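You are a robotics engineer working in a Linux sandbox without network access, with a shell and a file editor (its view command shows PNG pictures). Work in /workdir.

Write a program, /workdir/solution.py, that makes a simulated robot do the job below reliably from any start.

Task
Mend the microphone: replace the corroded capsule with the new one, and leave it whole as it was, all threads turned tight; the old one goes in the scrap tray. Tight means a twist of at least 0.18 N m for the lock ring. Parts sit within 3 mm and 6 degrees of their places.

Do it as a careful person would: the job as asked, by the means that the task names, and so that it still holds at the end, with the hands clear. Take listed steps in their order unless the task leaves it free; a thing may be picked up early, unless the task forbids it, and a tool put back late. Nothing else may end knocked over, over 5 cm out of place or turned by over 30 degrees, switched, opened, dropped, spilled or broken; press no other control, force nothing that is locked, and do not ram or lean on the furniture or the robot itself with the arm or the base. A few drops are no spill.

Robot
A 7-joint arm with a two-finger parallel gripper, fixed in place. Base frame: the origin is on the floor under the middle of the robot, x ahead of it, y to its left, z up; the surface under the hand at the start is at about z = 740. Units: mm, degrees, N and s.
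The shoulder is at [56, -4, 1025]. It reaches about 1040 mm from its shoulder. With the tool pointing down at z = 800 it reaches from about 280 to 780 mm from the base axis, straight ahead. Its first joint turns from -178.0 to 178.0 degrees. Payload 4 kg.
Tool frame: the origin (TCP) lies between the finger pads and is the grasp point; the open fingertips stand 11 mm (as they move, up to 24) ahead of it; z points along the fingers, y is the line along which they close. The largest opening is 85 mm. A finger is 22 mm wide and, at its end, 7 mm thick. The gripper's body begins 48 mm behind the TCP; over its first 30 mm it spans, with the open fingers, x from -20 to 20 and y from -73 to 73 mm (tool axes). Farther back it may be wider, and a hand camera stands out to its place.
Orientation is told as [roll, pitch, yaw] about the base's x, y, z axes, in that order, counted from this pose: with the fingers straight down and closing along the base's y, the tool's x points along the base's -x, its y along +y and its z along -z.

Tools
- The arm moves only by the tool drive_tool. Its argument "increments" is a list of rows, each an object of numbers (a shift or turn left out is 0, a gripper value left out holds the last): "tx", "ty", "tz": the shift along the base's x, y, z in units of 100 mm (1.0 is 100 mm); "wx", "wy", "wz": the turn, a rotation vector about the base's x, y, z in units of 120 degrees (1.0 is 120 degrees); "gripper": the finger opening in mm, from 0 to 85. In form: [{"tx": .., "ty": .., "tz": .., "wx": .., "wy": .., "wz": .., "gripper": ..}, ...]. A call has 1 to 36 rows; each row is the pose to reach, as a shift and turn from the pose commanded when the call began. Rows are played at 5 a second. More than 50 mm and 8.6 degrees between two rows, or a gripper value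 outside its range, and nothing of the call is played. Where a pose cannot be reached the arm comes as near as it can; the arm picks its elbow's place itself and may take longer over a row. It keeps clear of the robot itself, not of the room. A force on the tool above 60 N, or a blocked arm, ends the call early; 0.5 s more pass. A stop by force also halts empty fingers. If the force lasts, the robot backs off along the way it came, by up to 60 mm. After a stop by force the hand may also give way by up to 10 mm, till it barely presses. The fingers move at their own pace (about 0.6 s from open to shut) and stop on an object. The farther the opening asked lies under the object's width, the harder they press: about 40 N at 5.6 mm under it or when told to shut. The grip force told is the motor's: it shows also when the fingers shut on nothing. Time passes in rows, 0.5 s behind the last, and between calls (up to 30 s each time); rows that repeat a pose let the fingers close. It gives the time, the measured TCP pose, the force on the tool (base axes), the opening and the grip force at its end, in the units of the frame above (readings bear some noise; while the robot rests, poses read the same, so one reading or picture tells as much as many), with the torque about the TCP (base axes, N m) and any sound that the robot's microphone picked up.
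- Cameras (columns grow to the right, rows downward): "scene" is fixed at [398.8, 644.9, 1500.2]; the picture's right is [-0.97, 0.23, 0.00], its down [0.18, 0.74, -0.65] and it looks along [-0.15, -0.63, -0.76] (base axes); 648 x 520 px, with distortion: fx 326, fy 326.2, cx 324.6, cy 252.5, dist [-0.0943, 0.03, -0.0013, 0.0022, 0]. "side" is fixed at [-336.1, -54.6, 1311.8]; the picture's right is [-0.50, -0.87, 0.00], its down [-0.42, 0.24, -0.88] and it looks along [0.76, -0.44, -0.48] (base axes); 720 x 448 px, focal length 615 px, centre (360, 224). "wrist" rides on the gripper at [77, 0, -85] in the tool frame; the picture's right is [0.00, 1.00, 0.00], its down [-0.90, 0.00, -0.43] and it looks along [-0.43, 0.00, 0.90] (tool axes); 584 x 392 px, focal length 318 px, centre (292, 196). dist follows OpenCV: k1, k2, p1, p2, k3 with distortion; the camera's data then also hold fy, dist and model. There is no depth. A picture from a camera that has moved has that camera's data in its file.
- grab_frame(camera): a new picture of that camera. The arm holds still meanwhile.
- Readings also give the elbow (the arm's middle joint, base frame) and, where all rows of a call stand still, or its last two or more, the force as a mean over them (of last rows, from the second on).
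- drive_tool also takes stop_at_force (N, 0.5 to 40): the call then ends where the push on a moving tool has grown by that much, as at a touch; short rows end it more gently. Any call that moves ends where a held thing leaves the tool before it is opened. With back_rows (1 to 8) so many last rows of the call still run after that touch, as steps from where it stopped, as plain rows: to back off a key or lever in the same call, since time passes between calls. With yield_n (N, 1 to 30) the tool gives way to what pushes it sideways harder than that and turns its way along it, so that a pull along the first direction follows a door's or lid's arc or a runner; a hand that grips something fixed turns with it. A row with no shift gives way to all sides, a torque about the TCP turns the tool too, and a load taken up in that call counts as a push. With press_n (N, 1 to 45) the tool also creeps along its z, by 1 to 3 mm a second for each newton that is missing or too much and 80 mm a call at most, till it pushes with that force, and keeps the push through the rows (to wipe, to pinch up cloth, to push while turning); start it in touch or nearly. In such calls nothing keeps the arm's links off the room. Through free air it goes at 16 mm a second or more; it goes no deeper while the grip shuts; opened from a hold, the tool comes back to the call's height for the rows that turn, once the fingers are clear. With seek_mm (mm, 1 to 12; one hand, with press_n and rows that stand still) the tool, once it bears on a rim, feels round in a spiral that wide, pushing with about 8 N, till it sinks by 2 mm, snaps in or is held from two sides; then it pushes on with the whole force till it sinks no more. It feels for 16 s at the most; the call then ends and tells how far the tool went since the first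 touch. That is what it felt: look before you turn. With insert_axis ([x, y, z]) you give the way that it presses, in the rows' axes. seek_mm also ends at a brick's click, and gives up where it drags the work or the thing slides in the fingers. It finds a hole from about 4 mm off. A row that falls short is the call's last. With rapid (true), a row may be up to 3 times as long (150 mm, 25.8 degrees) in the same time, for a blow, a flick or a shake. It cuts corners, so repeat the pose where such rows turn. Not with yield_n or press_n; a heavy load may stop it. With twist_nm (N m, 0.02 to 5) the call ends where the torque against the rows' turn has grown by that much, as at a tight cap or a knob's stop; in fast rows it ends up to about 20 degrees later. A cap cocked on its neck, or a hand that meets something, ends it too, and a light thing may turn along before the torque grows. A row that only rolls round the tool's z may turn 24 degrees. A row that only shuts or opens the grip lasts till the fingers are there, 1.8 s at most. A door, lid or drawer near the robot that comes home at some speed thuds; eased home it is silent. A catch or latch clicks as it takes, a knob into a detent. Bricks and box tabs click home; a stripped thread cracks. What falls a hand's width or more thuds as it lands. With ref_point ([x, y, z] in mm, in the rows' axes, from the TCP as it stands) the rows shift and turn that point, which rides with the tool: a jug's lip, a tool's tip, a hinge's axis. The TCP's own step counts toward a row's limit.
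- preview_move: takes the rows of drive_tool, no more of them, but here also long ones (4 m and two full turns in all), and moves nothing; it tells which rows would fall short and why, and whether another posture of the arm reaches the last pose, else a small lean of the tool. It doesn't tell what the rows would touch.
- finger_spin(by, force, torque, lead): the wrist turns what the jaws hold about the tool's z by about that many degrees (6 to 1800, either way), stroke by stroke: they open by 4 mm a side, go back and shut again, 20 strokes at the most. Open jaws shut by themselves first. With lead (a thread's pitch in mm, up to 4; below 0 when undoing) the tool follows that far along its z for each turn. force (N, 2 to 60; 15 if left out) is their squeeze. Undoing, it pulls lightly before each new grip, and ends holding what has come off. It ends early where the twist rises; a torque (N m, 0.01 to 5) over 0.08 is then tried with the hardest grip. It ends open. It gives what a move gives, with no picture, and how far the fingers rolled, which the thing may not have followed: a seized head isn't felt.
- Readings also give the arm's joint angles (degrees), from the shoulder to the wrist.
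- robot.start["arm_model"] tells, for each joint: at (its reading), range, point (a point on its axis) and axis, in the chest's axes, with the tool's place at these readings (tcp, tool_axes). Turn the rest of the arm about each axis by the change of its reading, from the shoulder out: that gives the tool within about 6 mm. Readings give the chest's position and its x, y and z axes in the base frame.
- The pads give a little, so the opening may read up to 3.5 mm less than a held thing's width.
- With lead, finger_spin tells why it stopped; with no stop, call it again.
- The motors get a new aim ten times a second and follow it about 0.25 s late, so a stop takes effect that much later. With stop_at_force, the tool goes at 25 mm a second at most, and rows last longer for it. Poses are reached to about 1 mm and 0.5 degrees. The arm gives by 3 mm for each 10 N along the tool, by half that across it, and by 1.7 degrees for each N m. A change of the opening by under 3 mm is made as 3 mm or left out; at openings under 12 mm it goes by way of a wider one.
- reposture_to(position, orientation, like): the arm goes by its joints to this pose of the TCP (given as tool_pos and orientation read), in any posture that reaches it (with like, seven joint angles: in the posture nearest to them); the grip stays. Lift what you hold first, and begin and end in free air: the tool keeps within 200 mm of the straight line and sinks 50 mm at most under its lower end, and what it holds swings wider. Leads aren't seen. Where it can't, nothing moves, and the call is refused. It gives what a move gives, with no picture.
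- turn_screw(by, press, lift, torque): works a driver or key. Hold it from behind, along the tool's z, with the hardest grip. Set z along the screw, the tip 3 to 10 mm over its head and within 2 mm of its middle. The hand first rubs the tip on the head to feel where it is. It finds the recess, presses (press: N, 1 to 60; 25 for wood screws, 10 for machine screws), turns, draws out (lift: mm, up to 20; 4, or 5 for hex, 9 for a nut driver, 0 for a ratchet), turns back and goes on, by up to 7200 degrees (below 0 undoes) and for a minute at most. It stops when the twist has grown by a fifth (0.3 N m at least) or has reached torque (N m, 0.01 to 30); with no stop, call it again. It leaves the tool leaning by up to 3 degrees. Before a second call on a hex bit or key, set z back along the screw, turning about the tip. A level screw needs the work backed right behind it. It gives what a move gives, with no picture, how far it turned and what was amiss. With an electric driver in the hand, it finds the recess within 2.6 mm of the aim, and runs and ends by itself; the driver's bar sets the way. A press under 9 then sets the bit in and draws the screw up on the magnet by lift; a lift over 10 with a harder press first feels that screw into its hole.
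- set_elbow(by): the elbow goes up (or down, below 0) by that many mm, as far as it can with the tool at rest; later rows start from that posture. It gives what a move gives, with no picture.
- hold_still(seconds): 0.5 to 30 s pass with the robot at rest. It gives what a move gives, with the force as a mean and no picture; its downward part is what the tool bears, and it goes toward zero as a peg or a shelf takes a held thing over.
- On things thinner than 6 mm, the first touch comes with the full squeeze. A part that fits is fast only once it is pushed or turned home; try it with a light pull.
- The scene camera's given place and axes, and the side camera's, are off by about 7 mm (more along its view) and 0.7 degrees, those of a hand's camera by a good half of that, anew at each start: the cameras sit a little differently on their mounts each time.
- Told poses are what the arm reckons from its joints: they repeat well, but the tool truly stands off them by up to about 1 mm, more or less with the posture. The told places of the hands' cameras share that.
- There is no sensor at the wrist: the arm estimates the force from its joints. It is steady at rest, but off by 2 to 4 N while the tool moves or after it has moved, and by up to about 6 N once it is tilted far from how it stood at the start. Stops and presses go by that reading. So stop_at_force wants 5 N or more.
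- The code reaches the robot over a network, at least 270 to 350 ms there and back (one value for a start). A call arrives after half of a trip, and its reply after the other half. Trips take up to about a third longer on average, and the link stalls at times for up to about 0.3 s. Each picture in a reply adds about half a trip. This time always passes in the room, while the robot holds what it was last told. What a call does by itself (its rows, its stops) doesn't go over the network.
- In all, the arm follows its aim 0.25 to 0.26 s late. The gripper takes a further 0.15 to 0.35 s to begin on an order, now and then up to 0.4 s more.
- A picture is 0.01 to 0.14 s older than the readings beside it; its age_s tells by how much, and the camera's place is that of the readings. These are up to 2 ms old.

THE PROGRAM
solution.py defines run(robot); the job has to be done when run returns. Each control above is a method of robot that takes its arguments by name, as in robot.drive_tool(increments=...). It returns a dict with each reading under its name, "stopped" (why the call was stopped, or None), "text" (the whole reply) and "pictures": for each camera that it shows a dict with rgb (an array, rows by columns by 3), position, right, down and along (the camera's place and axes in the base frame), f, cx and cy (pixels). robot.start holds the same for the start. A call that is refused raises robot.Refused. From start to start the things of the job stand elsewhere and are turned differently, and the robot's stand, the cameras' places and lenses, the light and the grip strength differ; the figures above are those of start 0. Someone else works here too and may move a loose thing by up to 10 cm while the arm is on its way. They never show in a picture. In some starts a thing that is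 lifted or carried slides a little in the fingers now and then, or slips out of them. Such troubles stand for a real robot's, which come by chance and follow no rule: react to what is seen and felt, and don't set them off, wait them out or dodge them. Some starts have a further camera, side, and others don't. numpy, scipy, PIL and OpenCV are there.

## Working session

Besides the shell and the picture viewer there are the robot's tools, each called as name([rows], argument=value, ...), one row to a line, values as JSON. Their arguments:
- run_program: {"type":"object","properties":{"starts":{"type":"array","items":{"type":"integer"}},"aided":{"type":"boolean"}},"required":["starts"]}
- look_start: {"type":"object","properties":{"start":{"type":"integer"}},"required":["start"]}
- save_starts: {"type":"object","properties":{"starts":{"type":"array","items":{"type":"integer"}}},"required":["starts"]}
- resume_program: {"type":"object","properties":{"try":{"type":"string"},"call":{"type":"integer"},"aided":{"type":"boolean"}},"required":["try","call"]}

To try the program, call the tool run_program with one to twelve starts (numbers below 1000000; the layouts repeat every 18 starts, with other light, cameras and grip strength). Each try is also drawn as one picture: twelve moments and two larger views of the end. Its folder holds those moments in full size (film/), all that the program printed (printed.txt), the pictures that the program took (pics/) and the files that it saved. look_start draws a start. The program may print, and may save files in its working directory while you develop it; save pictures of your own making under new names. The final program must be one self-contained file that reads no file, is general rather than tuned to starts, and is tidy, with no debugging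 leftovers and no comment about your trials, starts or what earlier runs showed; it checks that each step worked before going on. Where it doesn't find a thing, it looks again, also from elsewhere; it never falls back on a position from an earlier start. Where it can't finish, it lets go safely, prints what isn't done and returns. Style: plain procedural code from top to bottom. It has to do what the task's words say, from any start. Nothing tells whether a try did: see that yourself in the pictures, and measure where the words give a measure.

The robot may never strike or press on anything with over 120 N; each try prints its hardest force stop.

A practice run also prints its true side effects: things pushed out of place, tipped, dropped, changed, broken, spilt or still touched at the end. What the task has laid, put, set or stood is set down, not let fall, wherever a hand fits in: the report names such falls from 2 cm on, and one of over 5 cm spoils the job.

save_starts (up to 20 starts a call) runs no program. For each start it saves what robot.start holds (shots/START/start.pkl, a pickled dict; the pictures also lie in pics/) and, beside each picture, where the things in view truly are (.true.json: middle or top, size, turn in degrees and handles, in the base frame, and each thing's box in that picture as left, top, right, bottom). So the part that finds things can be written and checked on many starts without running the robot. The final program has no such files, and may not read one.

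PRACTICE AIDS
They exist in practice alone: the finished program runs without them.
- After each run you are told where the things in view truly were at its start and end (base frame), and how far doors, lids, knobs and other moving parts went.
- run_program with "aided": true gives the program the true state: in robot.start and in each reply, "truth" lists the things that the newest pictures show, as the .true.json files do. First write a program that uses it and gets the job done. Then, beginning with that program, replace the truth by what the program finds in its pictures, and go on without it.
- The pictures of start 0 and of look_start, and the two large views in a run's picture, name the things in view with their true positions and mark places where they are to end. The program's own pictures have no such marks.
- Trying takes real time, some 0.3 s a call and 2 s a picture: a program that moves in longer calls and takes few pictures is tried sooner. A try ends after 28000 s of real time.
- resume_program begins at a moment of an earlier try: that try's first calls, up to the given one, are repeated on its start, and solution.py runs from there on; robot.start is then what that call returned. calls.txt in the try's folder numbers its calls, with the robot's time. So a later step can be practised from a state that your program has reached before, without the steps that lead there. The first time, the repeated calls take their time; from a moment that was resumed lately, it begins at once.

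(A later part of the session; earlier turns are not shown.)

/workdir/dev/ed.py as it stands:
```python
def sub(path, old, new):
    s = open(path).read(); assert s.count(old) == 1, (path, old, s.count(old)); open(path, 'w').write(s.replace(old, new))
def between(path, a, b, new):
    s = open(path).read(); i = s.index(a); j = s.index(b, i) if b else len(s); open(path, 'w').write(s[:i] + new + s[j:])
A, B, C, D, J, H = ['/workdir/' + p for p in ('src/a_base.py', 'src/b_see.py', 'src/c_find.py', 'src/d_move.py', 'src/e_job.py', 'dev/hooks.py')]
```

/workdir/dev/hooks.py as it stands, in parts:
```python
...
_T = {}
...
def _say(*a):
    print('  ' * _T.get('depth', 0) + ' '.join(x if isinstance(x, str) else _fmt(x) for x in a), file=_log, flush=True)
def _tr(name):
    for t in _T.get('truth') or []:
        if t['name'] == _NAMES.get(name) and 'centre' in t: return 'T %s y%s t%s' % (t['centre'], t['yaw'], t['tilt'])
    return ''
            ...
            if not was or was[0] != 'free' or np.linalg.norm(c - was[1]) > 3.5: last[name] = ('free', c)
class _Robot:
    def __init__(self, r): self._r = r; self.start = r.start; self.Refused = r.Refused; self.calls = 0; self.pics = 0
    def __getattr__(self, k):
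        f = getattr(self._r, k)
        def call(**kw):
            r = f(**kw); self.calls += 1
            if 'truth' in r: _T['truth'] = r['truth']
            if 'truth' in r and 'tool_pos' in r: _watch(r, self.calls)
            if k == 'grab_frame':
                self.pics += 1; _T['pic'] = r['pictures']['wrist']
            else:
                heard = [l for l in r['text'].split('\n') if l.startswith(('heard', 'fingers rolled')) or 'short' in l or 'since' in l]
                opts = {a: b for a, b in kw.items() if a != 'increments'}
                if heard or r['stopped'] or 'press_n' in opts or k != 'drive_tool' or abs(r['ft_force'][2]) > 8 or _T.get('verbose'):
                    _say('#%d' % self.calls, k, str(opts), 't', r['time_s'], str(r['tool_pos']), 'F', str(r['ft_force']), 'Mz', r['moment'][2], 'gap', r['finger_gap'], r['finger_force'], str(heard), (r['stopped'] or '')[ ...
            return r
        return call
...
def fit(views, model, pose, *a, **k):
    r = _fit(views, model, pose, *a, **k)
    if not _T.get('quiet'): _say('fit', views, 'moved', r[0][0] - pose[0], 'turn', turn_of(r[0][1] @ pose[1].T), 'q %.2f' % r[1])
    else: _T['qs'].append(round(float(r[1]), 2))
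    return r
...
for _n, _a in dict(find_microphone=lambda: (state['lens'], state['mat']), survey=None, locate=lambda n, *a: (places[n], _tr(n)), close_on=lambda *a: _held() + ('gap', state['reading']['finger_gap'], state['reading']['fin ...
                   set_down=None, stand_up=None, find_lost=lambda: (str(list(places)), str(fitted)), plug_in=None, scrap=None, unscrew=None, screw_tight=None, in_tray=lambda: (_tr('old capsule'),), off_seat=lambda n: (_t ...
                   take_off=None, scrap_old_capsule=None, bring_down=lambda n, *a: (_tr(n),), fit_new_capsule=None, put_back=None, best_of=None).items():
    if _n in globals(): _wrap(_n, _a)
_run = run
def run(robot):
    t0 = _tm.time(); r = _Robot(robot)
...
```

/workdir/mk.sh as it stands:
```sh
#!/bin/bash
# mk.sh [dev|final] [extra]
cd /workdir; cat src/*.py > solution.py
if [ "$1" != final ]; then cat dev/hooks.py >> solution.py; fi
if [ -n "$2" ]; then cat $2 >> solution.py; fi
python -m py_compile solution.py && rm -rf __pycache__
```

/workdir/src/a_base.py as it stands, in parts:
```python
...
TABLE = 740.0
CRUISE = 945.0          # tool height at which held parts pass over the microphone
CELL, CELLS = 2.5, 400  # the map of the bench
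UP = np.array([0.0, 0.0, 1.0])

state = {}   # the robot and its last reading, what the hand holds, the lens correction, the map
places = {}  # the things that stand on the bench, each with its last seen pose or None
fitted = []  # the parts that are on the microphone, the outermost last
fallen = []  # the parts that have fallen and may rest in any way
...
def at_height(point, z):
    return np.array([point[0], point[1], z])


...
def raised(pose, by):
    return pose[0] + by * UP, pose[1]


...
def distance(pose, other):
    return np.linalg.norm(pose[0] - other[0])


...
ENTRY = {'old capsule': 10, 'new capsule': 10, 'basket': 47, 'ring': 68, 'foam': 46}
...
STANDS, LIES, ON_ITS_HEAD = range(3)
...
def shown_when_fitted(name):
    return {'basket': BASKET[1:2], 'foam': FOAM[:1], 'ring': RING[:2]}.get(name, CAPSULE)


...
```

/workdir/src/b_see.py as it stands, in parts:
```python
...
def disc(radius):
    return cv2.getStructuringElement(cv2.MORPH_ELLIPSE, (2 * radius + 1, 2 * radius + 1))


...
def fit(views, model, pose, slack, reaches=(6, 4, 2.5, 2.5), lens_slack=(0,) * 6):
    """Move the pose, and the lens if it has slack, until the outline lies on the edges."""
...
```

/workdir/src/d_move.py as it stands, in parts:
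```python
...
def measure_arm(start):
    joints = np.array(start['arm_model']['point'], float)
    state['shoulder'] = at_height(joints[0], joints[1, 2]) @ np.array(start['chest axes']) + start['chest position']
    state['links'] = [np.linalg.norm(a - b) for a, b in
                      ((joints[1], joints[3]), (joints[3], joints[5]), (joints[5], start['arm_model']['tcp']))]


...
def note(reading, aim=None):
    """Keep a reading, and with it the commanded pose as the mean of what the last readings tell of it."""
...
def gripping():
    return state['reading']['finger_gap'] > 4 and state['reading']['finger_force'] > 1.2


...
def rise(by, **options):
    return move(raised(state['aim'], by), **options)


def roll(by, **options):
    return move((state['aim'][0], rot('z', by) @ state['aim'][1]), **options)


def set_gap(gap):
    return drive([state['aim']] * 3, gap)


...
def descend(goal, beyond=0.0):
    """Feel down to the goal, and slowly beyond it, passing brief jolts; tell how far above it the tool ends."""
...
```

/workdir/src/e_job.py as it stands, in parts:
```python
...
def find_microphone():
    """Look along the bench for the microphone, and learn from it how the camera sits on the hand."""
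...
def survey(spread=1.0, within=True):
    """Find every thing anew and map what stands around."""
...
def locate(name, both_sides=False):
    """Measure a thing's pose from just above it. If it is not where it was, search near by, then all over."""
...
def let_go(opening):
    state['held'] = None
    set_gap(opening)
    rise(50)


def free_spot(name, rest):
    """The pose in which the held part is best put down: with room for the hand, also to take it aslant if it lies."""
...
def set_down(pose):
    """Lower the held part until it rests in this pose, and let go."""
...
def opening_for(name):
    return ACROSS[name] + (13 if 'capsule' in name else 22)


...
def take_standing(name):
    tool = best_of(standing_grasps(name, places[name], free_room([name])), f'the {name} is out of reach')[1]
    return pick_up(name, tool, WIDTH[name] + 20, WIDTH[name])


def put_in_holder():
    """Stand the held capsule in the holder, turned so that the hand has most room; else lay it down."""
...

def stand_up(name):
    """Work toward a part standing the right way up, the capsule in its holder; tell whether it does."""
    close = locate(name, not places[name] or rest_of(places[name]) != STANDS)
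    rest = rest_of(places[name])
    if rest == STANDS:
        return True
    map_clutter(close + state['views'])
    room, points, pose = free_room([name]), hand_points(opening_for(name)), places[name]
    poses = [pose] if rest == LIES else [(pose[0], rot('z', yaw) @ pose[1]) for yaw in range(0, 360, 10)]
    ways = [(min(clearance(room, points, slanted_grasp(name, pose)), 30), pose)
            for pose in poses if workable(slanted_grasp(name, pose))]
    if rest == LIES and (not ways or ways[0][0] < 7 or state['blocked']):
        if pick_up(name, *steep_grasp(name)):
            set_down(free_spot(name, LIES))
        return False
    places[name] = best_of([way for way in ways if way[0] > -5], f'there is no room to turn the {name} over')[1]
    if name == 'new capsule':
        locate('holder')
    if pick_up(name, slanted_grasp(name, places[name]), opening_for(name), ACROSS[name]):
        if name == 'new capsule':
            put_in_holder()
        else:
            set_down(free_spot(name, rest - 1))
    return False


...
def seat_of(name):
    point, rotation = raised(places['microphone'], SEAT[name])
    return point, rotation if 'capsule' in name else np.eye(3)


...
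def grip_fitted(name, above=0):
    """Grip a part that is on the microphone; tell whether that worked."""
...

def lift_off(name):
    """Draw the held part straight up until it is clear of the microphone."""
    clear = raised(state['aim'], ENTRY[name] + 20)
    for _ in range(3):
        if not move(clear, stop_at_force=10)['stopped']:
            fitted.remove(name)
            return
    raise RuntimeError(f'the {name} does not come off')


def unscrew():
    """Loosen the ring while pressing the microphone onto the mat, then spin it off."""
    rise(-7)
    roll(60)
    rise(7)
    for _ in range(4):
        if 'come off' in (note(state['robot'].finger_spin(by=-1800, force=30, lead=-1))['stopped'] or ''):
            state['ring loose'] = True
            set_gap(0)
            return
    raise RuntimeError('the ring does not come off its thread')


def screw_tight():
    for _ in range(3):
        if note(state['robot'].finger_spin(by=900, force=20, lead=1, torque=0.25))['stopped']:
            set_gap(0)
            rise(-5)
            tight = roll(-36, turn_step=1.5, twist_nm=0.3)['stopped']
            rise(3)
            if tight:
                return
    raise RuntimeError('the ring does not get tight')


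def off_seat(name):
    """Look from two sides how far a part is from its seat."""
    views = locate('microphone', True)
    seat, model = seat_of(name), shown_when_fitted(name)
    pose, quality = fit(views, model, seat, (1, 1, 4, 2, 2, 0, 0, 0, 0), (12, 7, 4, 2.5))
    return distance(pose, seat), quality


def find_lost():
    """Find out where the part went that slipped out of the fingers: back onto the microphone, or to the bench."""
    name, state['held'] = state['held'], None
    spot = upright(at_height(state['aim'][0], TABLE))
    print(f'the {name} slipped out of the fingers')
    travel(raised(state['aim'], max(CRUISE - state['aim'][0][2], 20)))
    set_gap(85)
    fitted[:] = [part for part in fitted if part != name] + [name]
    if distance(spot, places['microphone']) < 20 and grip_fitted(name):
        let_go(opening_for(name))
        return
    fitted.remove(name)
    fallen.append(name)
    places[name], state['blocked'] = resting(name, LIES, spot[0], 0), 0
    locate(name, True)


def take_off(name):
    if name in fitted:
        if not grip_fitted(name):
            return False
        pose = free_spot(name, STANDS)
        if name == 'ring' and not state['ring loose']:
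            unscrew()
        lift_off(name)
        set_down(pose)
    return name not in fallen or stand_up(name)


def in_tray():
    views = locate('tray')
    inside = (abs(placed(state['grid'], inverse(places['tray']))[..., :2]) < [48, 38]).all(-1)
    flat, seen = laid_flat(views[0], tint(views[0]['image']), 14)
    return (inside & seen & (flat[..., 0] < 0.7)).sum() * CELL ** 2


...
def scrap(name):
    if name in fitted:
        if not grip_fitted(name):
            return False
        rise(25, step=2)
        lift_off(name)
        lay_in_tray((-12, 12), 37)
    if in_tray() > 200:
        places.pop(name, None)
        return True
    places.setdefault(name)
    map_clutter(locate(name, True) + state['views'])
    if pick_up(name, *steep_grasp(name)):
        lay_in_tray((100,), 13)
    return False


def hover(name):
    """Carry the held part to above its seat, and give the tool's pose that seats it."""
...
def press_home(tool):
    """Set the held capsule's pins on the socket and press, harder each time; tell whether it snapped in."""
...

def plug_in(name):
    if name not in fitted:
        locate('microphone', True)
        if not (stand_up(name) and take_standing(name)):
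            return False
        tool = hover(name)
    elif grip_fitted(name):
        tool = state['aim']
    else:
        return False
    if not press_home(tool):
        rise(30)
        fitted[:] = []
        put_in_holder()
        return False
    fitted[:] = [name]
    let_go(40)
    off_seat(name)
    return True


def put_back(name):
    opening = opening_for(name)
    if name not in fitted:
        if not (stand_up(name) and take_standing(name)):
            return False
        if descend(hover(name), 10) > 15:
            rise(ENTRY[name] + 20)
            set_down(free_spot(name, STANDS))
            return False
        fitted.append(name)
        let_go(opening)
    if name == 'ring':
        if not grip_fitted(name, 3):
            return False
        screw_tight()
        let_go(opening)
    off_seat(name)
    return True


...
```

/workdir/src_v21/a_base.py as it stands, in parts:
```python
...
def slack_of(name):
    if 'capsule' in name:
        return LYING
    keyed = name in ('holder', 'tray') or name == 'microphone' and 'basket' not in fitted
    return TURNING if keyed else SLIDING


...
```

View /workdir/runs/022_start17/film.png

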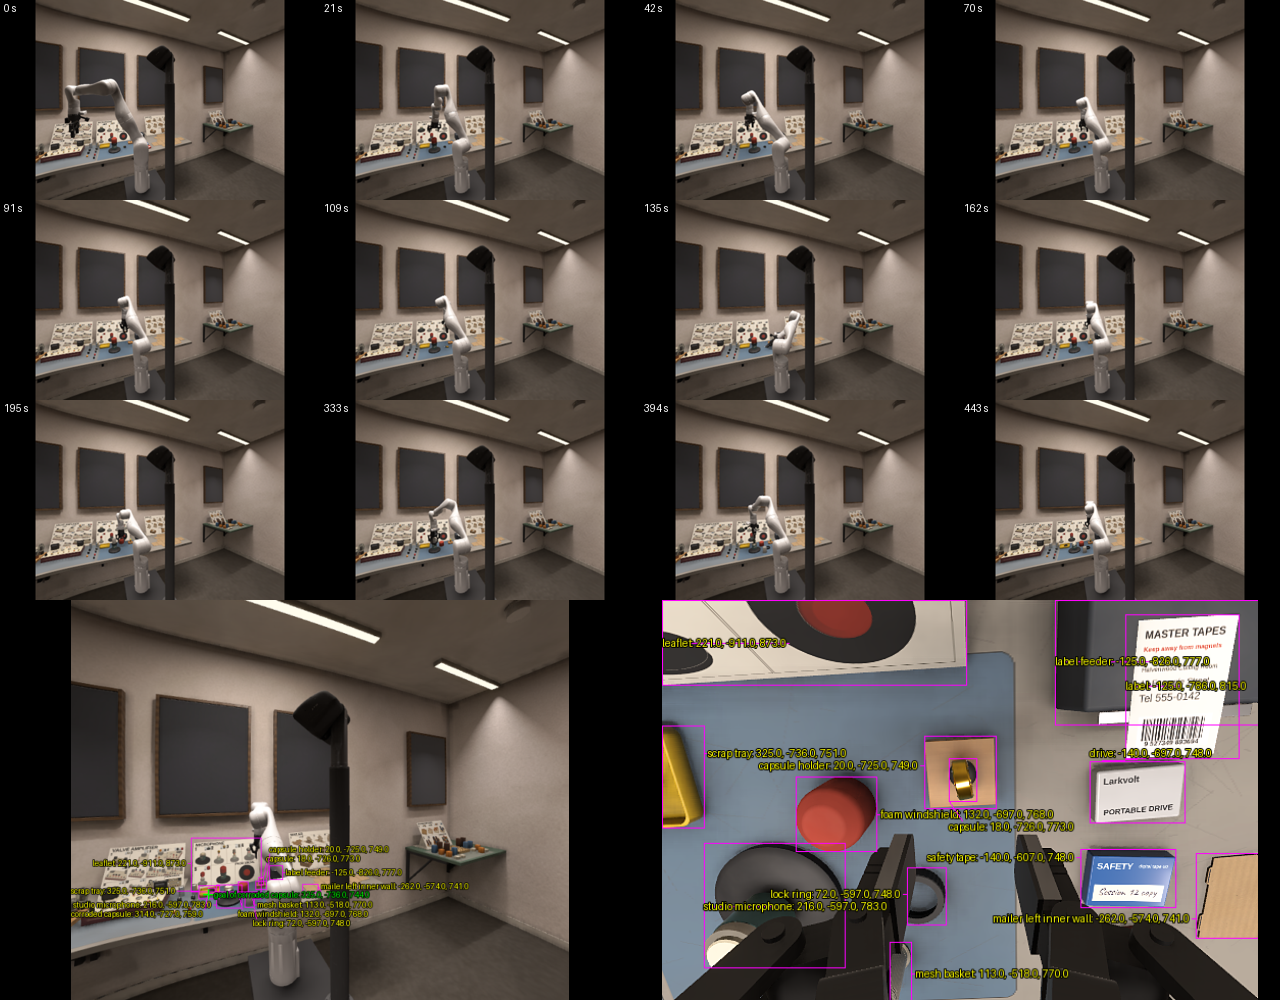

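```bash
cd /workdir && python - <<'E'
import sys; sys.path.insert(0,'dev')
from ed import *
between(J,"def unscrew():","def find_lost():",'''def unscrew():
    """Loosen the ring while pressing the microphone onto the mat, then spin it off."""
    if state['screwed on'] > THREAD:
        rise(-7)
        roll(60)
        rise(7)
    state['screwed on'] = 1
    for _ in range(4):
        if 'come off' in (note(state['robot'].finger_spin(by=-1800, force=30, lead=-1))['stopped'] or ''):
            state['screwed on'] = 0
            set_gap(0)
            return
    raise RuntimeError('the ring does not come off its thread')


def screw_tight():
    """Spin the ring down its thread, then tighten it while pressing the microphone onto the mat."""
    for _ in range(5):
        reading = note(state['robot'].finger_spin(by=900, force=20, lead=1, torque=0.25))
        state['screwed on'] += max(reading['fingers rolled'], 1)
        if reading['stopped']:
            set_gap(0)
            rise(-5)
            tight = 'torque' in (roll(-36, turn_step=1.5, twist_nm=0.3)['stopped'] or '')
            rise(3)
            if tight:
                return
    raise RuntimeError('the ring does not get tight')


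def seated(name):
    """Look from two sides whether a part sits in its place; a ring must also have gone down its whole thread."""
    views, seat = locate('microphone', True), seat_of(name)
    pose, quality = fit(views, shown_when_fitted(name), seat, (1, 1, 4, 2, 2, 0, 0, 0, 0), (12, 7, 4, 2.5))
    return quality > 0.4 and distance(pose, seat) < 2.5 and (name != 'ring' or state['screwed on'] > THREAD)


''')
between(J,"def take_off(name):","def in_tray():",'''def take_off(name):
    """Take a part off the microphone and stand it on the mat, the new capsule in its holder."""
    if name in fitted:
        if not grip_fitted(name):
            return False
        if name == 'ring' and state['screwed on']:
            unscrew()
        lift_off(name)
        put_aside()
    return name not in fallen or stand_up(name)


''')
sub(J,"""    clear = raised(state['aim'], ENTRY[name] + 20)
    for _ in range(3):
""","""    if 'capsule' in name:
        rise(25, step=2)
    clear = raised(state['aim'], ENTRY[name] + 20)
    for _ in range(3):
""")
sub(J,"""        rise(25, step=2)
        lift_off(name)
        lay_in_tray""","""        lift_off(name)
        lay_in_tray""")
sub(J,"""def stand_up(name):""","""def put_aside():
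    name = state['held']
    if name == 'new capsule':
        put_in_holder()
    else:
        set_down(free_spot(name, LIES if name == 'old capsule' else STANDS))


def stand_up(name):""")
between(J,"def plug_in(name):",None,'''def plug_in(name):
    if name in fitted:
        if not grip_fitted(name):
            return False
        tool = state['aim']
    else:
        locate('microphone', True)
        if not (stand_up(name) and take_standing(name)):
            return False
        tool = hover(name)
        fitted.append(name)
    if not press_home(tool):
        lift_off(name)
        put_aside()
        return False
    let_go(40)
    return True


def put_back(name):
    if name not in fitted:
        if not (stand_up(name) and take_standing(name)):
            return False
        above = descend(hover(name), 10)
        fitted.append(name)
        if above > 15:
            lift_off(name)
            put_aside()
            return False
        let_go(opening_for(name))
    if name == 'ring':
        if not grip_fitted(name, 3):
            return False
        screw_tight()
        let_go(opening_for(name))
    return True


# ---------------------------------------------------------------- the job

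def attempt(step, name):
    """Repeat a step until it tells that it is done."""
    state['blocked'] = 0
    for _ in range(12):
        try:
            if step(name):
                return
        except Slipped:
            find_lost()
    raise RuntimeError(f'the {name} could not be handled')


def mount(step, name):
    """Put a part on the microphone, anew while it does not look seated."""
    for tries_left in (2, 1, 0):
        attempt(step, name)
        if seated(name):
            return
        if tries_left:
            attempt(take_off, name)
    print(f'the {name} is on the microphone, but it does not look seated')


def give_up():
    """Put down what the hand holds, where it is if there is no better way, and draw back."""
    try:
        if state['held'] and state['held'] not in fitted:
            put_aside()
    except (RuntimeError, Slipped, state['robot'].Refused):
        state['held'] = None
        if gripping():
            descend((at_height(state['aim'][0], TABLE + 20), state['aim'][1]))
    let_go(min(state['reading']['finger_gap'] + 20, 85))


def begin(robot):
    state.update({'robot': robot, 'lens': np.zeros(6), 'held': None, 'vacant': True, 'snapped': False, 'screwed on': np.inf})
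    fallen.clear()
    places.clear()
    places.update(dict.fromkeys(('microphone', 'holder', 'tray', 'new capsule')))
    fitted[:] = ['old capsule', 'basket', 'ring', 'foam']
    note(robot.start)
    measure_arm(robot.start)


def run(robot):
    begin(robot)
    try:
        find_microphone()
        survey()
        attempt(stand_up, 'new capsule')
        survey()
        state['vacant'] = ~ndimage.binary_erosion(state['clutter'] > 0, disc(4))
        for name in ('foam', 'ring', 'basket'):
            attempt(take_off, name)
        attempt(scrap, 'old capsule')
        mount(plug_in, 'new capsule')
        for name in ('basket', 'ring', 'foam'):
            mount(put_back, name)
        rise(60)
        print('the microphone is mended')
    except (RuntimeError, robot.Refused) as trouble:
        missing = [name for name in ('new capsule', 'basket', 'ring', 'foam') if name not in fitted]
        print(f'not done: {trouble}; not on the microphone: {", ".join(missing) or "nothing"}')
        give_up()
''')
sub(A,"CELL, CELLS = 2.5, 400  # the map of the bench\n","CELL, CELLS = 2.5, 400  # the map of the bench\nTHREAD = 600            # a ring that is tight after a smaller turn has jammed on its thread\n")
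sub(H,"off_seat=lambda n: (_tr(n),)","seated=lambda n: (_tr(n),), give_up=None, lift_off=None")
sub(H,"""            r = f(**kw); self.calls += 1
""","""            r = _drop(self, f, kw) if k == 'drive_tool' and _T.get('drop') else f(**kw); self.calls += 1
""")
sub(H,"class _Robot:","""def _drop(self, f, kw):
    rng = _T.setdefault('rng', np.random.default_rng(int(abs(sum(self.start['tool_pos'])) * 10 + self.start['pictures']['wrist']['rgb'].sum() % 9973)))
    rows = kw['increments']; name = state.get('held')
    if not name or len(rows) < 4 or 'gripper' in rows[0] or name in fitted or set(kw) != {'increments'} or _T.setdefault('drops', []).count(name) >= _T.get('most', 1) or rng.random() > _T['drop'].get(name, 0):
        return f(**kw)
    _T['drops'].append(name); k = int(rng.integers(1, len(rows)))
    rows = [dict(r) for r in rows[:k + 3]]; rows += [dict(rows[-1])] * 2
    for r in rows[k:]: r['gripper'] = min(state['reading']['finger_gap'] + 9, 85)
    r = f(increments=rows); r = f(increments=[{'gripper': 0}] * 4); r['stopped'] = 'the held thing left the tool'
    _say('!! DROP', name, 'row', k, str(r['tool_pos']))
    return r
class _Robot:""")
sub(H,"_say('fit', views,","_say('fit', views,") 
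sub(H,"_run = run\n","""_give_up = give_up
def give_up():
    _say(_tb.format_exc()); _give_up()
_run = run
""")
open('dev/drop.py','w').write("_T['drop']={'new capsule':0.12,'old capsule':0.5,'foam':0.3,'ring':0.3,'basket':0.3}\n")
E
./mk.sh dev dev/drop.py && echo ok
```

```text
ok
```

run_program(starts=[16,17,0,2,4,5,6,9], aided=true)

```text
start 16: the program ran to its end; ended at 1002 s after 350 calls; force stops 1, the hardest at 60 N; side effects: mc worn was dropped, not set down; picture: runs/023_start16/film.png
truly, at the start (base frame, mm): studio microphone middle [144.0, -447.0, 783.0], turned 177.0 degrees; foam windshield middle [144.0, -447.0, 862.0], turned 177.0 degrees; capsule middle [174.0, -595.0, 750.0], turned 129.0 degrees; lock ring middle [144.0, -447.0, 820.0], turned 177.0 degrees; scrap tray top [275.0, -585.0, 744.0], turned 0.0 degrees; scrap tray middle [275.0, -585.0, 751.0], turned 180.0 degrees; fuse cap middle [360.0, -475.0, 753.0], turned 180.0 degrees; terminal nut middle [360.0, -410.0, 748.0], turned 180.0 degrees; terminal nut middle [360.0, -350.0, 748.0], turned 180.0 degrees; capsule holder middle [-30.0, -575.0, 749.0], turned -180.0 degrees; pointer knob middle [360.0, -540.0, 748.0], turned -180.0 degrees; screening can middle [360.0, -610.0, 769.0], turned -180.0 degrees; leaflet middle [157.0, -779.0, 873.0], turned 175.0 degrees; lamp lens middle [430.0, -410.0, 749.0], turned 180.0 degrees; pointer knob middle [430.0, -475.0, 748.0], turned -180.0 degrees; pointer knob middle [430.0, -540.0, 748.0], turned -180.0 degrees
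truly, at the end (base frame, mm): studio microphone middle [144.0, -445.0, 783.0], turned 176.0 degrees; foam windshield middle [144.0, -445.0, 862.0], turned 171.0 degrees; capsule middle [144.0, -445.0, 841.0], turned -4.0 degrees; lock ring middle [144.0, -445.0, 820.0], turned 3.0 degrees; corroded capsule middle [274.0, -587.0, 754.0], turned -90.0 degrees; scrap tray top [275.0, -584.0, 744.0], turned -1.0 degrees; scrap tray middle [275.0, -584.0, 751.0], turned 179.0 degrees; fuse cap middle [360.0, -475.0, 753.0], turned 180.0 degrees; capsule holder middle [-30.0, -575.0, 749.0], turned 180.0 degrees; terminal nut middle [360.0, -410.0, 748.0], turned 180.0 degrees; pointer knob middle [360.0, -540.0, 748.0], turned -180.0 degrees; terminal nut middle [360.0, -350.0, 748.0], turned 180.0 degrees; screening can middle [360.0, -610.0, 769.0], turned -180.0 degrees; leaflet middle [157.0, -779.0, 873.0], turned 175.0 degrees; pointer knob middle [430.0, -475.0, 748.0], turned -180.0 degrees; lamp lens middle [430.0, -410.0, 749.0], turned 180.0 degrees
truly, parts that move: mailer left lid wing turns from 90 (shut) to 0 (open) degrees: 0 at the start, 0 to 0 on the way, 0 at the end; mailer left back ear turns from 90 (shut) to 0 (open) degrees: 0 at the start, 0 to 0 on the way, 0 at the end; mailer left inner wall turns from 90 (shut) to 0 (open) degrees: 0 at the start, 0 to 0 on the way, 0 at the end; mailer left wall top turns from 90 (shut) to 0 (open) degrees: 0 at the start, 0 to 0 on the way, 0 at the end; mailer left outer wall turns from 90 (shut) to 0 (open) degrees: -0 at the start, -0 to -0 on the way, -0 at the end
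the new capsule slipped out of the fingers
the foam slipped out of the fingers
the old capsule slipped out of the fingers
the ring slipped out of the fingers
the microphone is mended
calls 346 pics 84 sim 1001.8 real 857

start 17: the program ran to its end; ended at 897 s after 316 calls; force stops 0; side effects: none; picture: runs/023_start17/film.png
truly, at the start (base frame, mm): studio microphone middle [216.0, -597.0, 783.0], turned -168.0 degrees; foam windshield middle [216.0, -597.0, 862.0], turned -168.0 degrees; capsule middle [101.0, -626.0, 750.0], turned 8.0 degrees; lock ring middle [216.0, -597.0, 820.0], turned -168.0 degrees; scrap tray top [325.0, -735.0, 744.0], turned 0.0 degrees; terminal nut middle [410.0, -500.0, 748.0], turned 180.0 degrees
truly, at the end (base frame, mm): studio microphone middle [216.0, -596.0, 783.0], turned -167.0 degrees; foam windshield middle [216.0, -596.0, 862.0], turned -168.0 degrees; capsule middle [216.0, -596.0, 841.0], turned 13.0 degrees; lock ring middle [216.0, -596.0, 820.0], turned -180.0 degrees; corroded capsule middle [328.0, -740.0, 754.0], turned 90.0 degrees; scrap tray top [325.0, -735.0, 744.0], turned 0.0 degrees; scrap tray middle [325.0, -735.0, 751.0], turned -180.0 degrees; fuse cap middle [410.0, -625.0, 753.0], turned 180.0 degrees; terminal nut middle [410.0, -560.0, 748.0], turned 180.0 degrees; pointer knob middle [410.0, -690.0, 748.0], turned -180.0 degrees; terminal nut middle [410.0, -500.0, 748.0], turned 180.0 degrees; screening can middle [410.0, -760.0, 769.0], turned -180.0 degrees; capsule holder middle [20.0, -726.0, 749.0], turned 180.0 degrees; leaflet middle [221.0, -911.0, 873.0], turned 180.0 degrees; pointer knob middle [480.0, -625.0, 748.0], turned -180.0 degrees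; lamp lens middle [480.0, -560.0, 749.0], turned 180.0 degrees
truly, parts that move: mailer left inner wall turns from 90 (shut) to 0 (open) degrees: 0 at the start, 0 to 0 on the way, 0 at the end; mailer left wall top turns from 90 (shut) to 0 (open) degrees: 0 at the start, 0 to 0 on the way, 0 at the end; mailer left back ear turns from 90 (shut) to 0 (open) degrees: 0 at the start, 0 to 0 on the way, 0 at the end; mailer left outer wall turns from 90 (shut) to 0 (open) degrees: -0 at the start, -0 to -0 on the way, -0 at the end; mailer left lid wing turns from 90 (shut) to 0 (open) degrees: 0 at the start, 0 to 0 on the way, 0 at the end
the new capsule slipped out of the fingers
the old capsule slipped out of the fingers
the microphone is mended
calls 314 pics 74 sim 896.4 real 762

start 0: the program ran to its end; ended at 993 s after 356 calls; force stops 0; side effects: none; picture: runs/023_start0/film.png
truly, at the start (base frame, mm): studio microphone middle [226.0, -388.0, 783.0], turned -167.0 degrees; foam windshield middle [226.0, -388.0, 862.0], turned -167.0 degrees; capsule middle [103.0, -546.0, 750.0], turned -20.0 degrees; lock ring middle [226.0, -388.0, 820.0], turned -167.0 degrees; scrap tray top [375.0, -535.0, 744.0], turned 0.0 degrees; terminal nut middle [460.0, -300.0, 748.0], turned 180.0 degrees; terminal nut middle [460.0, -360.0, 748.0], turned 180.0 degrees; fuse cap middle [460.0, -425.0, 753.0], turned 180.0 degrees; lamp lens middle [530.0, -360.0, 749.0], turned 180.0 degrees; pointer knob middle [460.0, -490.0, 748.0], turned -180.0 degrees; pointer knob middle [530.0, -425.0, 748.0], turned -180.0 degrees; scrap tray middle [375.0, -535.0, 751.0], turned 180.0 degrees; screening can middle [460.0, -560.0, 769.0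], turned -180.0 degrees; pointer knob middle [530.0, -490.0, 748.0], turned -180.0 degrees; screening can middle [530.0, -560.0, 769.0], turned -180.0 degrees
truly, at the end (base frame, mm): studio microphone middle [227.0, -389.0, 783.0], turned -169.0 degrees; foam windshield middle [226.0, -389.0, 862.0], turned 31.0 degrees; capsule middle [226.0, -389.0, 841.0], turned 11.0 degrees; lock ring middle [227.0, -389.0, 820.0], turned 22.0 degrees; corroded capsule middle [401.0, -538.0, 754.0], turned -90.0 degrees; scrap tray top [375.0, -535.0, 744.0], turned 0.0 degrees; scrap tray middle [375.0, -535.0, 751.0], turned -180.0 degrees; fuse cap middle [460.0, -425.0, 753.0], turned 180.0 degrees; terminal nut middle [460.0, -360.0, 748.0], turned 180.0 degrees; capsule holder middle [48.0, -558.0, 749.0], turned -174.0 degrees; terminal nut middle [460.0, -300.0, 748.0], turned 180.0 degrees; pointer knob middle [460.0, -490.0, 748.0], turned -180.0 degrees; screening can middle [460.0, -560.0, 769.0], turned -180.0 degrees; leaflet middle [238.0, -731.0, 873.0], turned 176.0 degrees; lamp lens middle [530.0, -360.0, 749.0], turned 180.0 degrees; pointer knob middle [530.0, -425.0, 748.0], turned -180.0 degrees
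truly, parts that move: mailer left inner wall turns from 90 (shut) to 0 (open) degrees: 0 at the start, 0 to 0 on the way, 0 at the end; mailer left wall top turns from 90 (shut) to 0 (open) degrees: 0 at the start, 0 to 0 on the way, 0 at the end; mailer left lid wing turns from 90 (shut) to 0 (open) degrees: 0 at the start, 0 to 0 on the way, 0 at the end; mailer left back ear turns from 90 (shut) to 0 (open) degrees: 0 at the start, 0 to 0 on the way, 0 at the end; mailer left outer wall turns from 90 (shut) to 0 (open) degrees: -0 at the start, -0 to -0 on the way, -0 at the end; mailer left front ear turns from 90 (shut) to 0 (open) degrees: -0 at the start, -0 to -0 on the way, -0 at the end
the foam slipped out of the fingers
the ring slipped out of the fingers
the microphone is mended
calls 354 pics 83 sim 992.9 real 903

start 2: the program ran to its end; ended at 1027 s after 398 calls; force stops 0; side effects: none; picture: runs/023_start2/film.png
truly, at the start (base frame, mm): studio microphone middle [107.0, -651.0, 783.0], turned 163.0 degrees; foam windshield middle [107.0, -651.0, 862.0], turned 163.0 degrees; capsule middle [164.0, -522.0, 750.0], turned -143.0 degrees; lock ring middle [107.0, -651.0, 820.0], turned 163.0 degrees; scrap tray top [275.0, -635.0, 744.0], turned 0.0 degrees; terminal nut middle [360.0, -400.0, 748.0], turned 180.0 degrees
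truly, at the end (base frame, mm): studio microphone middle [107.0, -651.0, 783.0], turned 163.0 degrees; mesh basket middle [162.0, -538.0, 770.0], turned 123.0 degrees; foam windshield middle [73.0, -472.0, 768.0], turned -57.0 degrees; capsule middle [-30.0, -626.0, 773.0], turned 130.0 degrees; lock ring middle [24.0, -537.0, 748.0], turned 133.0 degrees; corroded capsule middle [107.0, -651.0, 842.0], turned -17.0 degrees; scrap tray top [275.0, -635.0, 744.0], turned 0.0 degrees; scrap tray middle [275.0, -635.0, 751.0], turned 180.0 degrees; fuse cap middle [360.0, -525.0, 753.0], turned 180.0 degrees; pointer knob middle [360.0, -590.0, 748.0], turned -180.0 degrees; terminal nut middle [360.0, -460.0, 748.0], turned 180.0 degrees; capsule holder middle [-29.0, -625.0, 749.0], turned 180.0 degrees; screening can middle [360.0, -660.0, 769.0], turned -180.0 degrees; terminal nut middle [360.0, -400.0, 748.0], turned 180.0 degrees; pointer knob middle [430.0, -525.0, 748.0], turned -180.0 degrees; pointer knob middle [430.0, -590.0, 748.0], turned -180.0 degrees
truly, parts that move: mailer left inner wall turns from 90 (shut) to 0 (open) degrees: 0 at the start, 0 to 0 on the way, 0 at the end; mailer left wall top turns from 90 (shut) to 0 (open) degrees: 0 at the start, 0 to 0 on the way, 0 at the end; mailer left outer wall turns from 90 (shut) to 0 (open) degrees: -0 at the start, -0 to -0 on the way, -0 at the end; mailer left back ear turns from 90 (shut) to 0 (open) degrees: 0 at the start, 0 to 0 on the way, 0 at the end; mailer left front ear turns from 90 (shut) to 0 (open) degrees: -0 at the start, -0 to -0 on the way, -0 at the end; mailer left lid wing turns from 90 (shut) to 0 (open) degrees: 0 at the start, 0 to 0 on the way, 0 at the end; mailer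 tuck flap turns from 90 (shut) to 0 (open) degrees: -0 at the start, -0 to -0 on the way, -0 at the end; mailer lid turns from 90 (shut) to 0 (open) degrees: -0 at the start, -0 to -0 on the way, -0 at the end
the new capsule slipped out of the fingers
the foam slipped out of the fingers
the basket slipped out of the fingers
not done: the basket could not be handled; not on the microphone: new capsule, basket, ring, foam
calls 395 pics 97 sim 1026.7 real 755

start 4: the program ran to its end; ended at 981 s after 346 calls; force stops 0; side effects: va black was pushed out of place; picture: runs/023_start4/film.png
truly, at the start (base frame, mm): studio microphone middle [439.0, -397.0, 783.0], turned -134.0 degrees; foam windshield middle [439.0, -397.0, 862.0], turned -134.0 degrees; capsule middle [352.0, -570.0, 750.0], turned -104.0 degrees; lock ring middle [439.0, -397.0, 820.0], turned -134.0 degrees; scrap tray top [643.0, -325.0, 744.0], turned 45.0 degrees; fuse cap middle [626.0, -187.0, 753.0], turned -135.0 degrees; terminal nut middle [580.0, -141.0, 748.0], turned -135.0 degrees; terminal nut middle [537.0, -99.0, 748.0], turned -135.0 degrees; scrap tray middle [643.0, -325.0, 751.0], turned -135.0 degrees; pointer knob middle [672.0, -233.0, 748.0], turned -135.0 degrees; screening can middle [721.0, -283.0, 769.0], turned -135.0 degrees; lamp lens middle [629.0, -92.0, 749.0], turned -135.0 degrees; pointer knob middle [675.0, -138.0, 748.0], turned -135.0 degrees; pointer knob middle [721.0, -184.0, 748.0], turned -135.0 degrees; screening can middle [771.0, -233.0, 769.0], turned -135.0 degrees; capsule holder middle [421.0, -534.0, 749.0], turned -135.0 degrees
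truly, at the end (base frame, mm): studio microphone middle [439.0, -396.0, 783.0], turned -133.0 degrees; foam windshield middle [438.0, -397.0, 862.0], turned -100.0 degrees; capsule middle [439.0, -396.0, 841.0], turned 47.0 degrees; lock ring middle [439.0, -396.0, 820.0], turned -5.0 degrees; corroded capsule middle [645.0, -323.0, 754.0], turned -48.0 degrees; scrap tray top [647.0, -324.0, 744.0], turned 44.0 degrees; capsule holder middle [421.0, -534.0, 749.0], turned -135.0 degrees; scrap tray middle [647.0, -324.0, 751.0], turned -136.0 degrees; leaflet middle [695.0, -542.0, 873.0], turned -137.0 degrees; label middle [361.0, -679.0, 815.0], turned -135.0 degrees; safety tape middle [224.0, -564.0, 748.0], turned -139.0 degrees; drive middle [288.0, -627.0, 748.0], turned -133.0 degrees; fuse cap middle [626.0, -187.0, 753.0], turned -135.0 degrees; screening can middle [721.0, -283.0, 769.0], turned -135.0 degrees; pointer knob middle [672.0, -233.0, 748.0], turned -135.0 degrees; terminal nut middle [580.0, -141.0, 748.0], turned -135.0 degrees
truly, parts that move: mailer left inner wall turns from 90 (shut) to 0 (open) degrees: 0 at the start, 0 to 0 on the way, 0 at the end; mailer left wall top turns from 90 (shut) to 0 (open) degrees: 0 at the start, 0 to 0 on the way, 0 at the end; mailer left outer wall turns from 90 (shut) to 0 (open) degrees: -0 at the start, -0 to -0 on the way, -0 at the end; mailer left back ear turns from 90 (shut) to 0 (open) degrees: 0 at the start, 0 to 0 on the way, 0 at the end; mailer left lid wing turns from 90 (shut) to 0 (open) degrees: 0 at the start, 0 to 0 on the way, 0 at the end; mailer back wall turns from 90 (shut) to 0 (open) degrees: -0 at the start, -0 to -0 on the way, -0 at the end; mailer lid turns from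 90 (shut) to 0 (open) degrees: -0 at the start, -0 to -0 on the way, -0 at the end
the new capsule slipped out of the fingers
the old capsule slipped out of the fingers
the microphone is mended
calls 344 pics 80 sim 980.6 real 820

start 5: the program ran to its end; ended at 296 s after 136 calls; force stops 0; side effects: none; picture: runs/023_start5/film.png
truly, at the start (base frame, mm): studio microphone middle [417.0, -305.0, 783.0], turned -132.0 degrees; foam windshield middle [417.0, -305.0, 862.0], turned -132.0 degrees; capsule middle [305.0, -494.0, 750.0], turned 41.0 degrees; lock ring middle [417.0, -305.0, 820.0], turned -132.0 degrees; scrap tray top [537.0, -219.0, 744.0], turned 45.0 degrees; scrap tray middle [537.0, -219.0, 751.0], turned -135.0 degrees; fuse cap middle [520.0, -81.0, 753.0], turned -135.0 degrees; screening can middle [615.0, -177.0, 769.0], turned -135.0 degrees; pointer knob middle [566.0, -127.0, 748.0], turned -135.0 degrees; terminal nut middle [474.0, -35.0, 748.0], turned -135.0 degrees; leaflet middle [557.0, -442.0, 873.0], turned -136.0 degrees; terminal nut middle [431.0, 7.0, 748.0], turned -135.0 degrees; screening can middle [665.0, -127.0, 769.0], turned -135.0 degrees; pointer knob middle [569.0, -32.0, 748.0], turned -135.0 degrees; pointer knob middle [615.0, -78.0, 748.0], turned -135.0 degrees; lamp lens middle [523.0, 14.0, 749.0], turned -135.0 degrees
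truly, at the end (base frame, mm): studio microphone middle [417.0, -305.0, 783.0], turned -132.0 degrees; foam windshield middle [417.0, -305.0, 862.0], turned -132.0 degrees; capsule middle [68.0, -518.0, 755.0], turned 151.0 degrees; lock ring middle [417.0, -305.0, 820.0], turned -132.0 degrees; scrap tray top [537.0, -219.0, 744.0], turned 45.0 degrees; master tape middle [53.0, -392.0, 748.0], turned -132.0 degrees; safety tape middle [115.0, -462.0, 748.0], turned -136.0 degrees; label middle [256.0, -574.0, 815.0], turned -135.0 degrees; drive middle [182.0, -521.0, 748.0], turned -133.0 degrees; capsule holder middle [315.0, -428.0, 749.0], turned -135.0 degrees
truly, parts that move: mailer left inner wall turns from 90 (shut) to 0 (open) degrees: 0 at the start, 0 to 0 on the way, -0 at the end; mailer left wall top turns from 90 (shut) to 0 (open) degrees: 0 at the start, 0 to 0 on the way, -0 at the end; mailer left lid wing turns from 90 (shut) to 0 (open) degrees: 0 at the start, 0 to 0 on the way, 0 at the end; mailer left back ear turns from 90 (shut) to 0 (open) degrees: 0 at the start, 0 to 0 on the way, 0 at the end; mailer left outer wall turns from 90 (shut) to 0 (open) degrees: -0 at the start, -0 to -0 on the way, 0 at the end; mailer left front ear turns from 90 (shut) to 0 (open) degrees: -0 at the start, -0 to -0 on the way, -0 at the end
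the new capsule slipped out of the fingers
the new capsule slipped out of the fingers
not done: the new capsule was not found; not on the microphone: new capsule
calls 135 pics 45 sim 295.9 real 202

start 6: the program ran to its end; ended at 401 s after 127 calls; force stops 0; side effects: none; picture: runs/023_start6/film.png
truly, at the start (base frame, mm): studio microphone middle [530.0, -377.0, 783.0], turned -159.0 degrees; foam windshield middle [530.0, -377.0, 862.0], turned -159.0 degrees; capsule middle [407.0, -566.0, 750.0], turned -132.0 degrees; lock ring middle [530.0, -377.0, 820.0], turned -159.0 degrees; scrap tray top [714.0, -325.0, 744.0], turned 45.0 degrees
truly, at the end (base frame, mm): studio microphone middle [530.0, -377.0, 783.0], turned -159.0 degrees; mesh basket middle [530.0, -377.0, 850.0], turned -158.0 degrees; foam windshield middle [418.0, -444.0, 768.0], turned -149.0 degrees; capsule middle [493.0, -535.0, 773.0], turned 80.0 degrees; lock ring middle [530.0, -377.0, 823.0], turned 21.0 degrees; scrap tray top [714.0, -325.0, 744.0], turned 45.0 degrees; capsule holder middle [491.0, -534.0, 749.0], turned -135.0 degrees; scrap tray middle [714.0, -325.0, 751.0], turned -135.0 degrees; leaflet middle [735.0, -543.0, 873.0], turned -132.0 degrees; fuse cap middle [696.0, -188.0, 753.0], turned -135.0 degrees; pointer knob middle [742.0, -234.0, 748.0], turned -135.0 degrees; terminal nut middle [651.0, -142.0, 748.0], turned -135.0 degrees; screening can middle [792.0, -283.0, 769.0], turned -135.0 degrees; terminal nut middle [608.0, -99.0, 748.0], turned -135.0 degrees; label middle [432.0, -679.0, 815.0], turned -135.0 degrees; safety tape middle [295.0, -564.0, 748.0], turned -139.0 degrees
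truly, parts that move: mailer left inner wall turns from 90 (shut) to 0 (open) degrees: 0 at the start, 0 to 0 on the way, 0 at the end; mailer left wall top turns from 90 (shut) to 0 (open) degrees: 0 at the start, 0 to 0 on the way, 0 at the end; mailer left back ear turns from 90 (shut) to 0 (open) degrees: 0 at the start, 0 to 0 on the way, 0 at the end; mailer left outer wall turns from 90 (shut) to 0 (open) degrees: -0 at the start, -0 to -0 on the way, -0 at the end; mailer left lid wing turns from 90 (shut) to 0 (open) degrees: 0 at the start, 0 to 0 on the way, 0 at the end
the ring slipped out of the fingers
not done: the ring does not come off; not on the microphone: new capsule, foam
calls 126 pics 28 sim 401.1 real 392

start 9: the program ran to its end; ended at 928 s after 338 calls; force stops 0; side effects: none; picture: runs/023_start9/film.png
truly, at the start (base frame, mm): studio microphone middle [282.0, -474.0, 783.0], turned 177.0 degrees; foam windshield middle [282.0, -474.0, 862.0], turned 177.0 degrees; capsule middle [273.0, -638.0, 750.0], turned -54.0 degrees; lock ring middle [282.0, -474.0, 820.0], turned 177.0 degrees; scrap tray top [425.0, -585.0, 744.0], turned 0.0 degrees; capsule holder middle [120.0, -575.0, 749.0], turned -180.0 degrees; safety tape middle [-40.0, -457.0, 748.0], turned 176.0 degrees; label middle [-25.0, -636.0, 815.0], turned 180.0 degrees; master tape middle [-40.0, -365.0, 748.0], turned -177.0 degrees; drive middle [-40.0, -547.0, 748.0], turned -178.0 degrees; label feeder middle [-25.0, -676.0, 777.0], turned 180.0 degrees; leaflet middle [273.0, -789.0, 873.0], turned 177.0 degrees; scrap tray middle [425.0, -585.0, 751.0], turned 180.0 degrees; mailer left inner wall middle [-162.0, -424.0, 741.0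], turned to 0.0 degrees (shut 90.0, open 0.0)
truly, at the end (base frame, mm): studio microphone middle [282.0, -473.0, 783.0], turned 174.0 degrees; foam windshield middle [282.0, -472.0, 862.0], turned 170.0 degrees; capsule middle [282.0, -473.0, 841.0], turned -6.0 degrees; lock ring middle [282.0, -473.0, 820.0], turned -18.0 degrees; corroded capsule middle [446.0, -587.0, 754.0], turned -89.0 degrees; scrap tray top [426.0, -585.0, 744.0], turned 0.0 degrees; scrap tray middle [426.0, -585.0, 751.0], turned -180.0 degrees; capsule holder middle [120.0, -576.0, 749.0], turned -180.0 degrees; fuse cap middle [518.0, -472.0, 753.0], turned -179.0 degrees; pointer knob middle [510.0, -540.0, 748.0], turned -180.0 degrees; terminal nut middle [511.0, -408.0, 748.0], turned 177.0 degrees; screening can middle [510.0, -610.0, 769.0], turned -180.0 degrees; leaflet middle [273.0, -789.0, 873.0], turned 177.0 degrees; terminal nut middle [510.0, -350.0, 748.0], turned 180.0 degrees; pointer knob middle [580.0, -475.0, 748.0], turned -180.0 degrees; label middle [-25.0, -636.0, 815.0], turned 180.0 degrees
truly, parts that move: mailer left inner wall turns from 90 (shut) to 0 (open) degrees: 0 at the start, 0 to 0 on the way, 0 at the end; mailer left wall top turns from 90 (shut) to 0 (open) degrees: 0 at the start, 0 to 0 on the way, 0 at the end
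the basket slipped out of the fingers
the microphone is mended
calls 337 pics 75 sim 928.3 real 828
```

```bash
cd /workdir && for s in 16 17 0 2 4 5 6 9; do echo == $s; grep -n "DROP\|left the tool\|> find_lost\|seated" runs/023_start$s/log.txt | grep -v "> seated" | sed 's/^\([0-9]*\): */\1: /' | cut -c1-150; done
```

```text
== 16
39: !! DROP new capsule row 7 [-24.6, -491.9, 945.3]
41: #68 drive_tool {} t 166.30 [-24.6, -491.9, 945.3] F [-0.5, 0.7, 0.0] Mz 0.15 gap 0.00 36.30 [] the held thing left the tool
43: > find_lost #69 t168
119: !! DROP foam row 14 [104.6, -568.4, 817.9]
121: #142 drive_tool {} t 351.00 [104.6, -568.4, 817.9] F [-0.4, -0.2, 2.5] Mz 0.00 gap 0.00 34.60 [] the held thing left the tool
123: > find_lost #143 t353
182: !! DROP old capsule row 1 [280.3, -584.6, 944.7]
184: #200 drive_tool {} t 583.30 [280.3, -584.6, 944.7] F [-1.1, -0.7, 0.5] Mz 0.18 gap 0.00 36.90 [] the held thing left the tool
186: > find_lost #201 t585
253: < seated True T [144.0, -445.0, 841.0] y-4.0 t0
276: < seated True T [144.0, -445.0, 850.0] y-168.0 t0
288: !! DROP ring row 18 [143.6, -443.7, 944.8]
290: #293 drive_tool {} t 808.50 [143.6, -443.7, 944.8] F [-0.9, -1.1, 0.4] Mz 0.02 gap 0.00 36.40 [] the held thing left the tool
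292: > find_lost #294 t810
319: < seated True T [144.0, -445.0, 820.0] y3.0 t0
345: < seated True T [144.0, -445.0, 862.0] y171.0 t0
== 17
37: !! DROP new capsule row 3 [44.7, -687.5, 944.7]
39: #60 drive_tool {} t 144.20 [44.7, -687.5, 944.7] F [-0.5, -0.2, -1.9] Mz 0.01 gap 0.00 23.30 [] the held thing left the tool
41: > find_lost #61 t146
163: !! DROP old capsule row 5 [243.9, -632.1, 945.1]
165: #176 drive_tool {} t 512.40 [243.9, -632.1, 945.1] F [0.5, 0.2, -1.8] Mz -0.07 gap 0.00 33.40 [] the held thing left the tool
167: > find_lost #177 t514
235: < seated True T [216.0, -596.0, 841.0] y13.0 t0
258: < seated True T [216.0, -596.0, 850.0] y-173.0 t0
293: < seated True T [216.0, -596.0, 820.0] y-180.0 t0
318: < seated True T [216.0, -596.0, 862.0] y-168.0 t0
== 0
77: !! DROP foam row 13 [223.1, -517.0, 825.8]
79: #85 drive_tool {} t 199.40 [223.1, -517.0, 825.8] F [1.5, -1.0, -1.9] Mz 0.13 gap 0.00 28.00 [] the held thing left the tool
81: > find_lost #86 t201
110: !! DROP ring row 5 [212.9, -395.6, 944.9]
112: #112 drive_tool {} t 352.80 [212.9, -395.6, 944.9] F [2.4, -1.1, -1.3] Mz -0.02 gap 0.00 31.60 [] the held thing left the tool
114: > find_lost #113 t355
244: < seated True T [226.0, -389.0, 841.0] y11.0 t0
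267: < seated True T [226.0, -389.0, 850.0] y-168.0 t0
305: < seated True T [227.0, -389.0, 820.0] y22.0 t0
359: < seated True T [226.0, -389.0, 862.0] y31.0 t0
== 2
37: !! DROP new capsule row 15 [-16.4, -610.9, 945.2]
39: #62 drive_tool {} t 158.20 [-16.4, -610.9, 945.2] F [-0.3, 0.7, -1.0] Mz 0.04 gap 0.00 36.20 [] the held thing left the tool
41: > find_lost #63 t160
127: !! DROP foam row 7 [164.2, -536.5, 944.8]
129: #146 drive_tool {} t 358.30 [164.2, -536.5, 944.8] F [-0.2, -0.7, -1.0] Mz 0.00 gap 0.00 37.30 [] the held thing left the tool
131: > find_lost #147 t360
153: #174 drive_tool {'stop_at_force': 7} t 421.50 [64.2, -516.6, 764.3] F [0.2, -0.6, 2.0] Mz 0.11 gap 50.90 3.30 [] stopped in row 6: the held thing
167: #187 drive_tool {} t 449.00 [64.9, -517.1, 768.8] F [0.4, -1.2, -1.0] Mz 0.14 gap 50.50 2.80 [] stopped in row 3: the held thing left the tool; t
213: !! DROP basket row 6 [200.6, -559.2, 945.1]
216: #228 drive_tool {} t 660.10 [200.6, -559.2, 945.1] F [0.0, -0.9, -0.2] Mz 0.06 gap 0.00 37.20 [] the held thing left the tool
218: > find_lost #229 t662
== 4
39: !! DROP new capsule row 14 [456.3, -260.9, 902.1]
41: #59 drive_tool {} t 144.80 [456.3, -260.9, 902.1] F [-1.5, 1.1, 0.5] Mz 0.08 gap 0.00 29.80 [] the held thing left the tool
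43: > find_lost #60 t147
186: !! DROP old capsule row 19 [578.0, -347.9, 944.7]
188: #204 drive_tool {} t 587.20 [578.0, -347.9, 944.7] F [-2.3, 0.3, 0.5] Mz -0.01 gap 0.00 32.90 [] the held thing left the tool
190: > find_lost #205 t589
259: < seated True T [439.0, -396.0, 841.0] y47.0 t0
282: < seated True T [438.0, -397.0, 850.0] y-134.0 t0
317: < seated True T [439.0, -396.0, 820.0] y-5.0 t0
330: #329 drive_tool {} t 950.50 [505.5, -284.0, 938.2] F [-1.2, 0.4, 0.4] Mz -0.02 gap 50.40 2.20 [] stopped in row 9: the held thing left the tool; 
347: < seated True T [438.0, -397.0, 862.0] y-100.0 t0
== 5
52: #71 drive_tool {} t 158.80 [265.8, -314.1, 838.2] F [0.8, -0.9, 0.2] Mz 0.20 gap 0.00 28.60 [] stopped in row 4: the held thing left the tool; the
54: > find_lost #72 t161
74: !! DROP new capsule row 10 [272.4, -334.5, 945.1]
76: #95 drive_tool {} t 214.00 [272.4, -334.5, 945.1] F [2.1, -0.7, 1.5] Mz 0.20 gap 0.00 25.90 [] the held thing left the tool
78: > find_lost #96 t216
== 6
94: !! DROP ring row 2 [536.6, -367.6, 944.7]
96: #103 drive_tool {} t 357.50 [536.6, -367.6, 944.7] F [-0.5, -0.7, 0.8] Mz 0.11 gap 0.00 41.50 [] the held thing left the tool
98: > find_lost #104 t359
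== 9
205: < seated True T [281.0, -473.0, 841.0] y-5.0 t1
217: !! DROP basket row 13 [282.5, -472.4, 944.7]
219: #201 drive_tool {} t 551.10 [282.5, -472.4, 944.7] F [1.8, 0.9, 0.0] Mz 0.03 gap 0.00 47.70 [] the held thing left the tool
221: > find_lost #202 t553
299: < seated True T [282.0, -473.0, 850.0] y19.0 t0
334: < seated True T [282.0, -473.0, 820.0] y-18.0 t0
359: < seated True T [282.0, -472.0, 862.0] y170.0 t0
```

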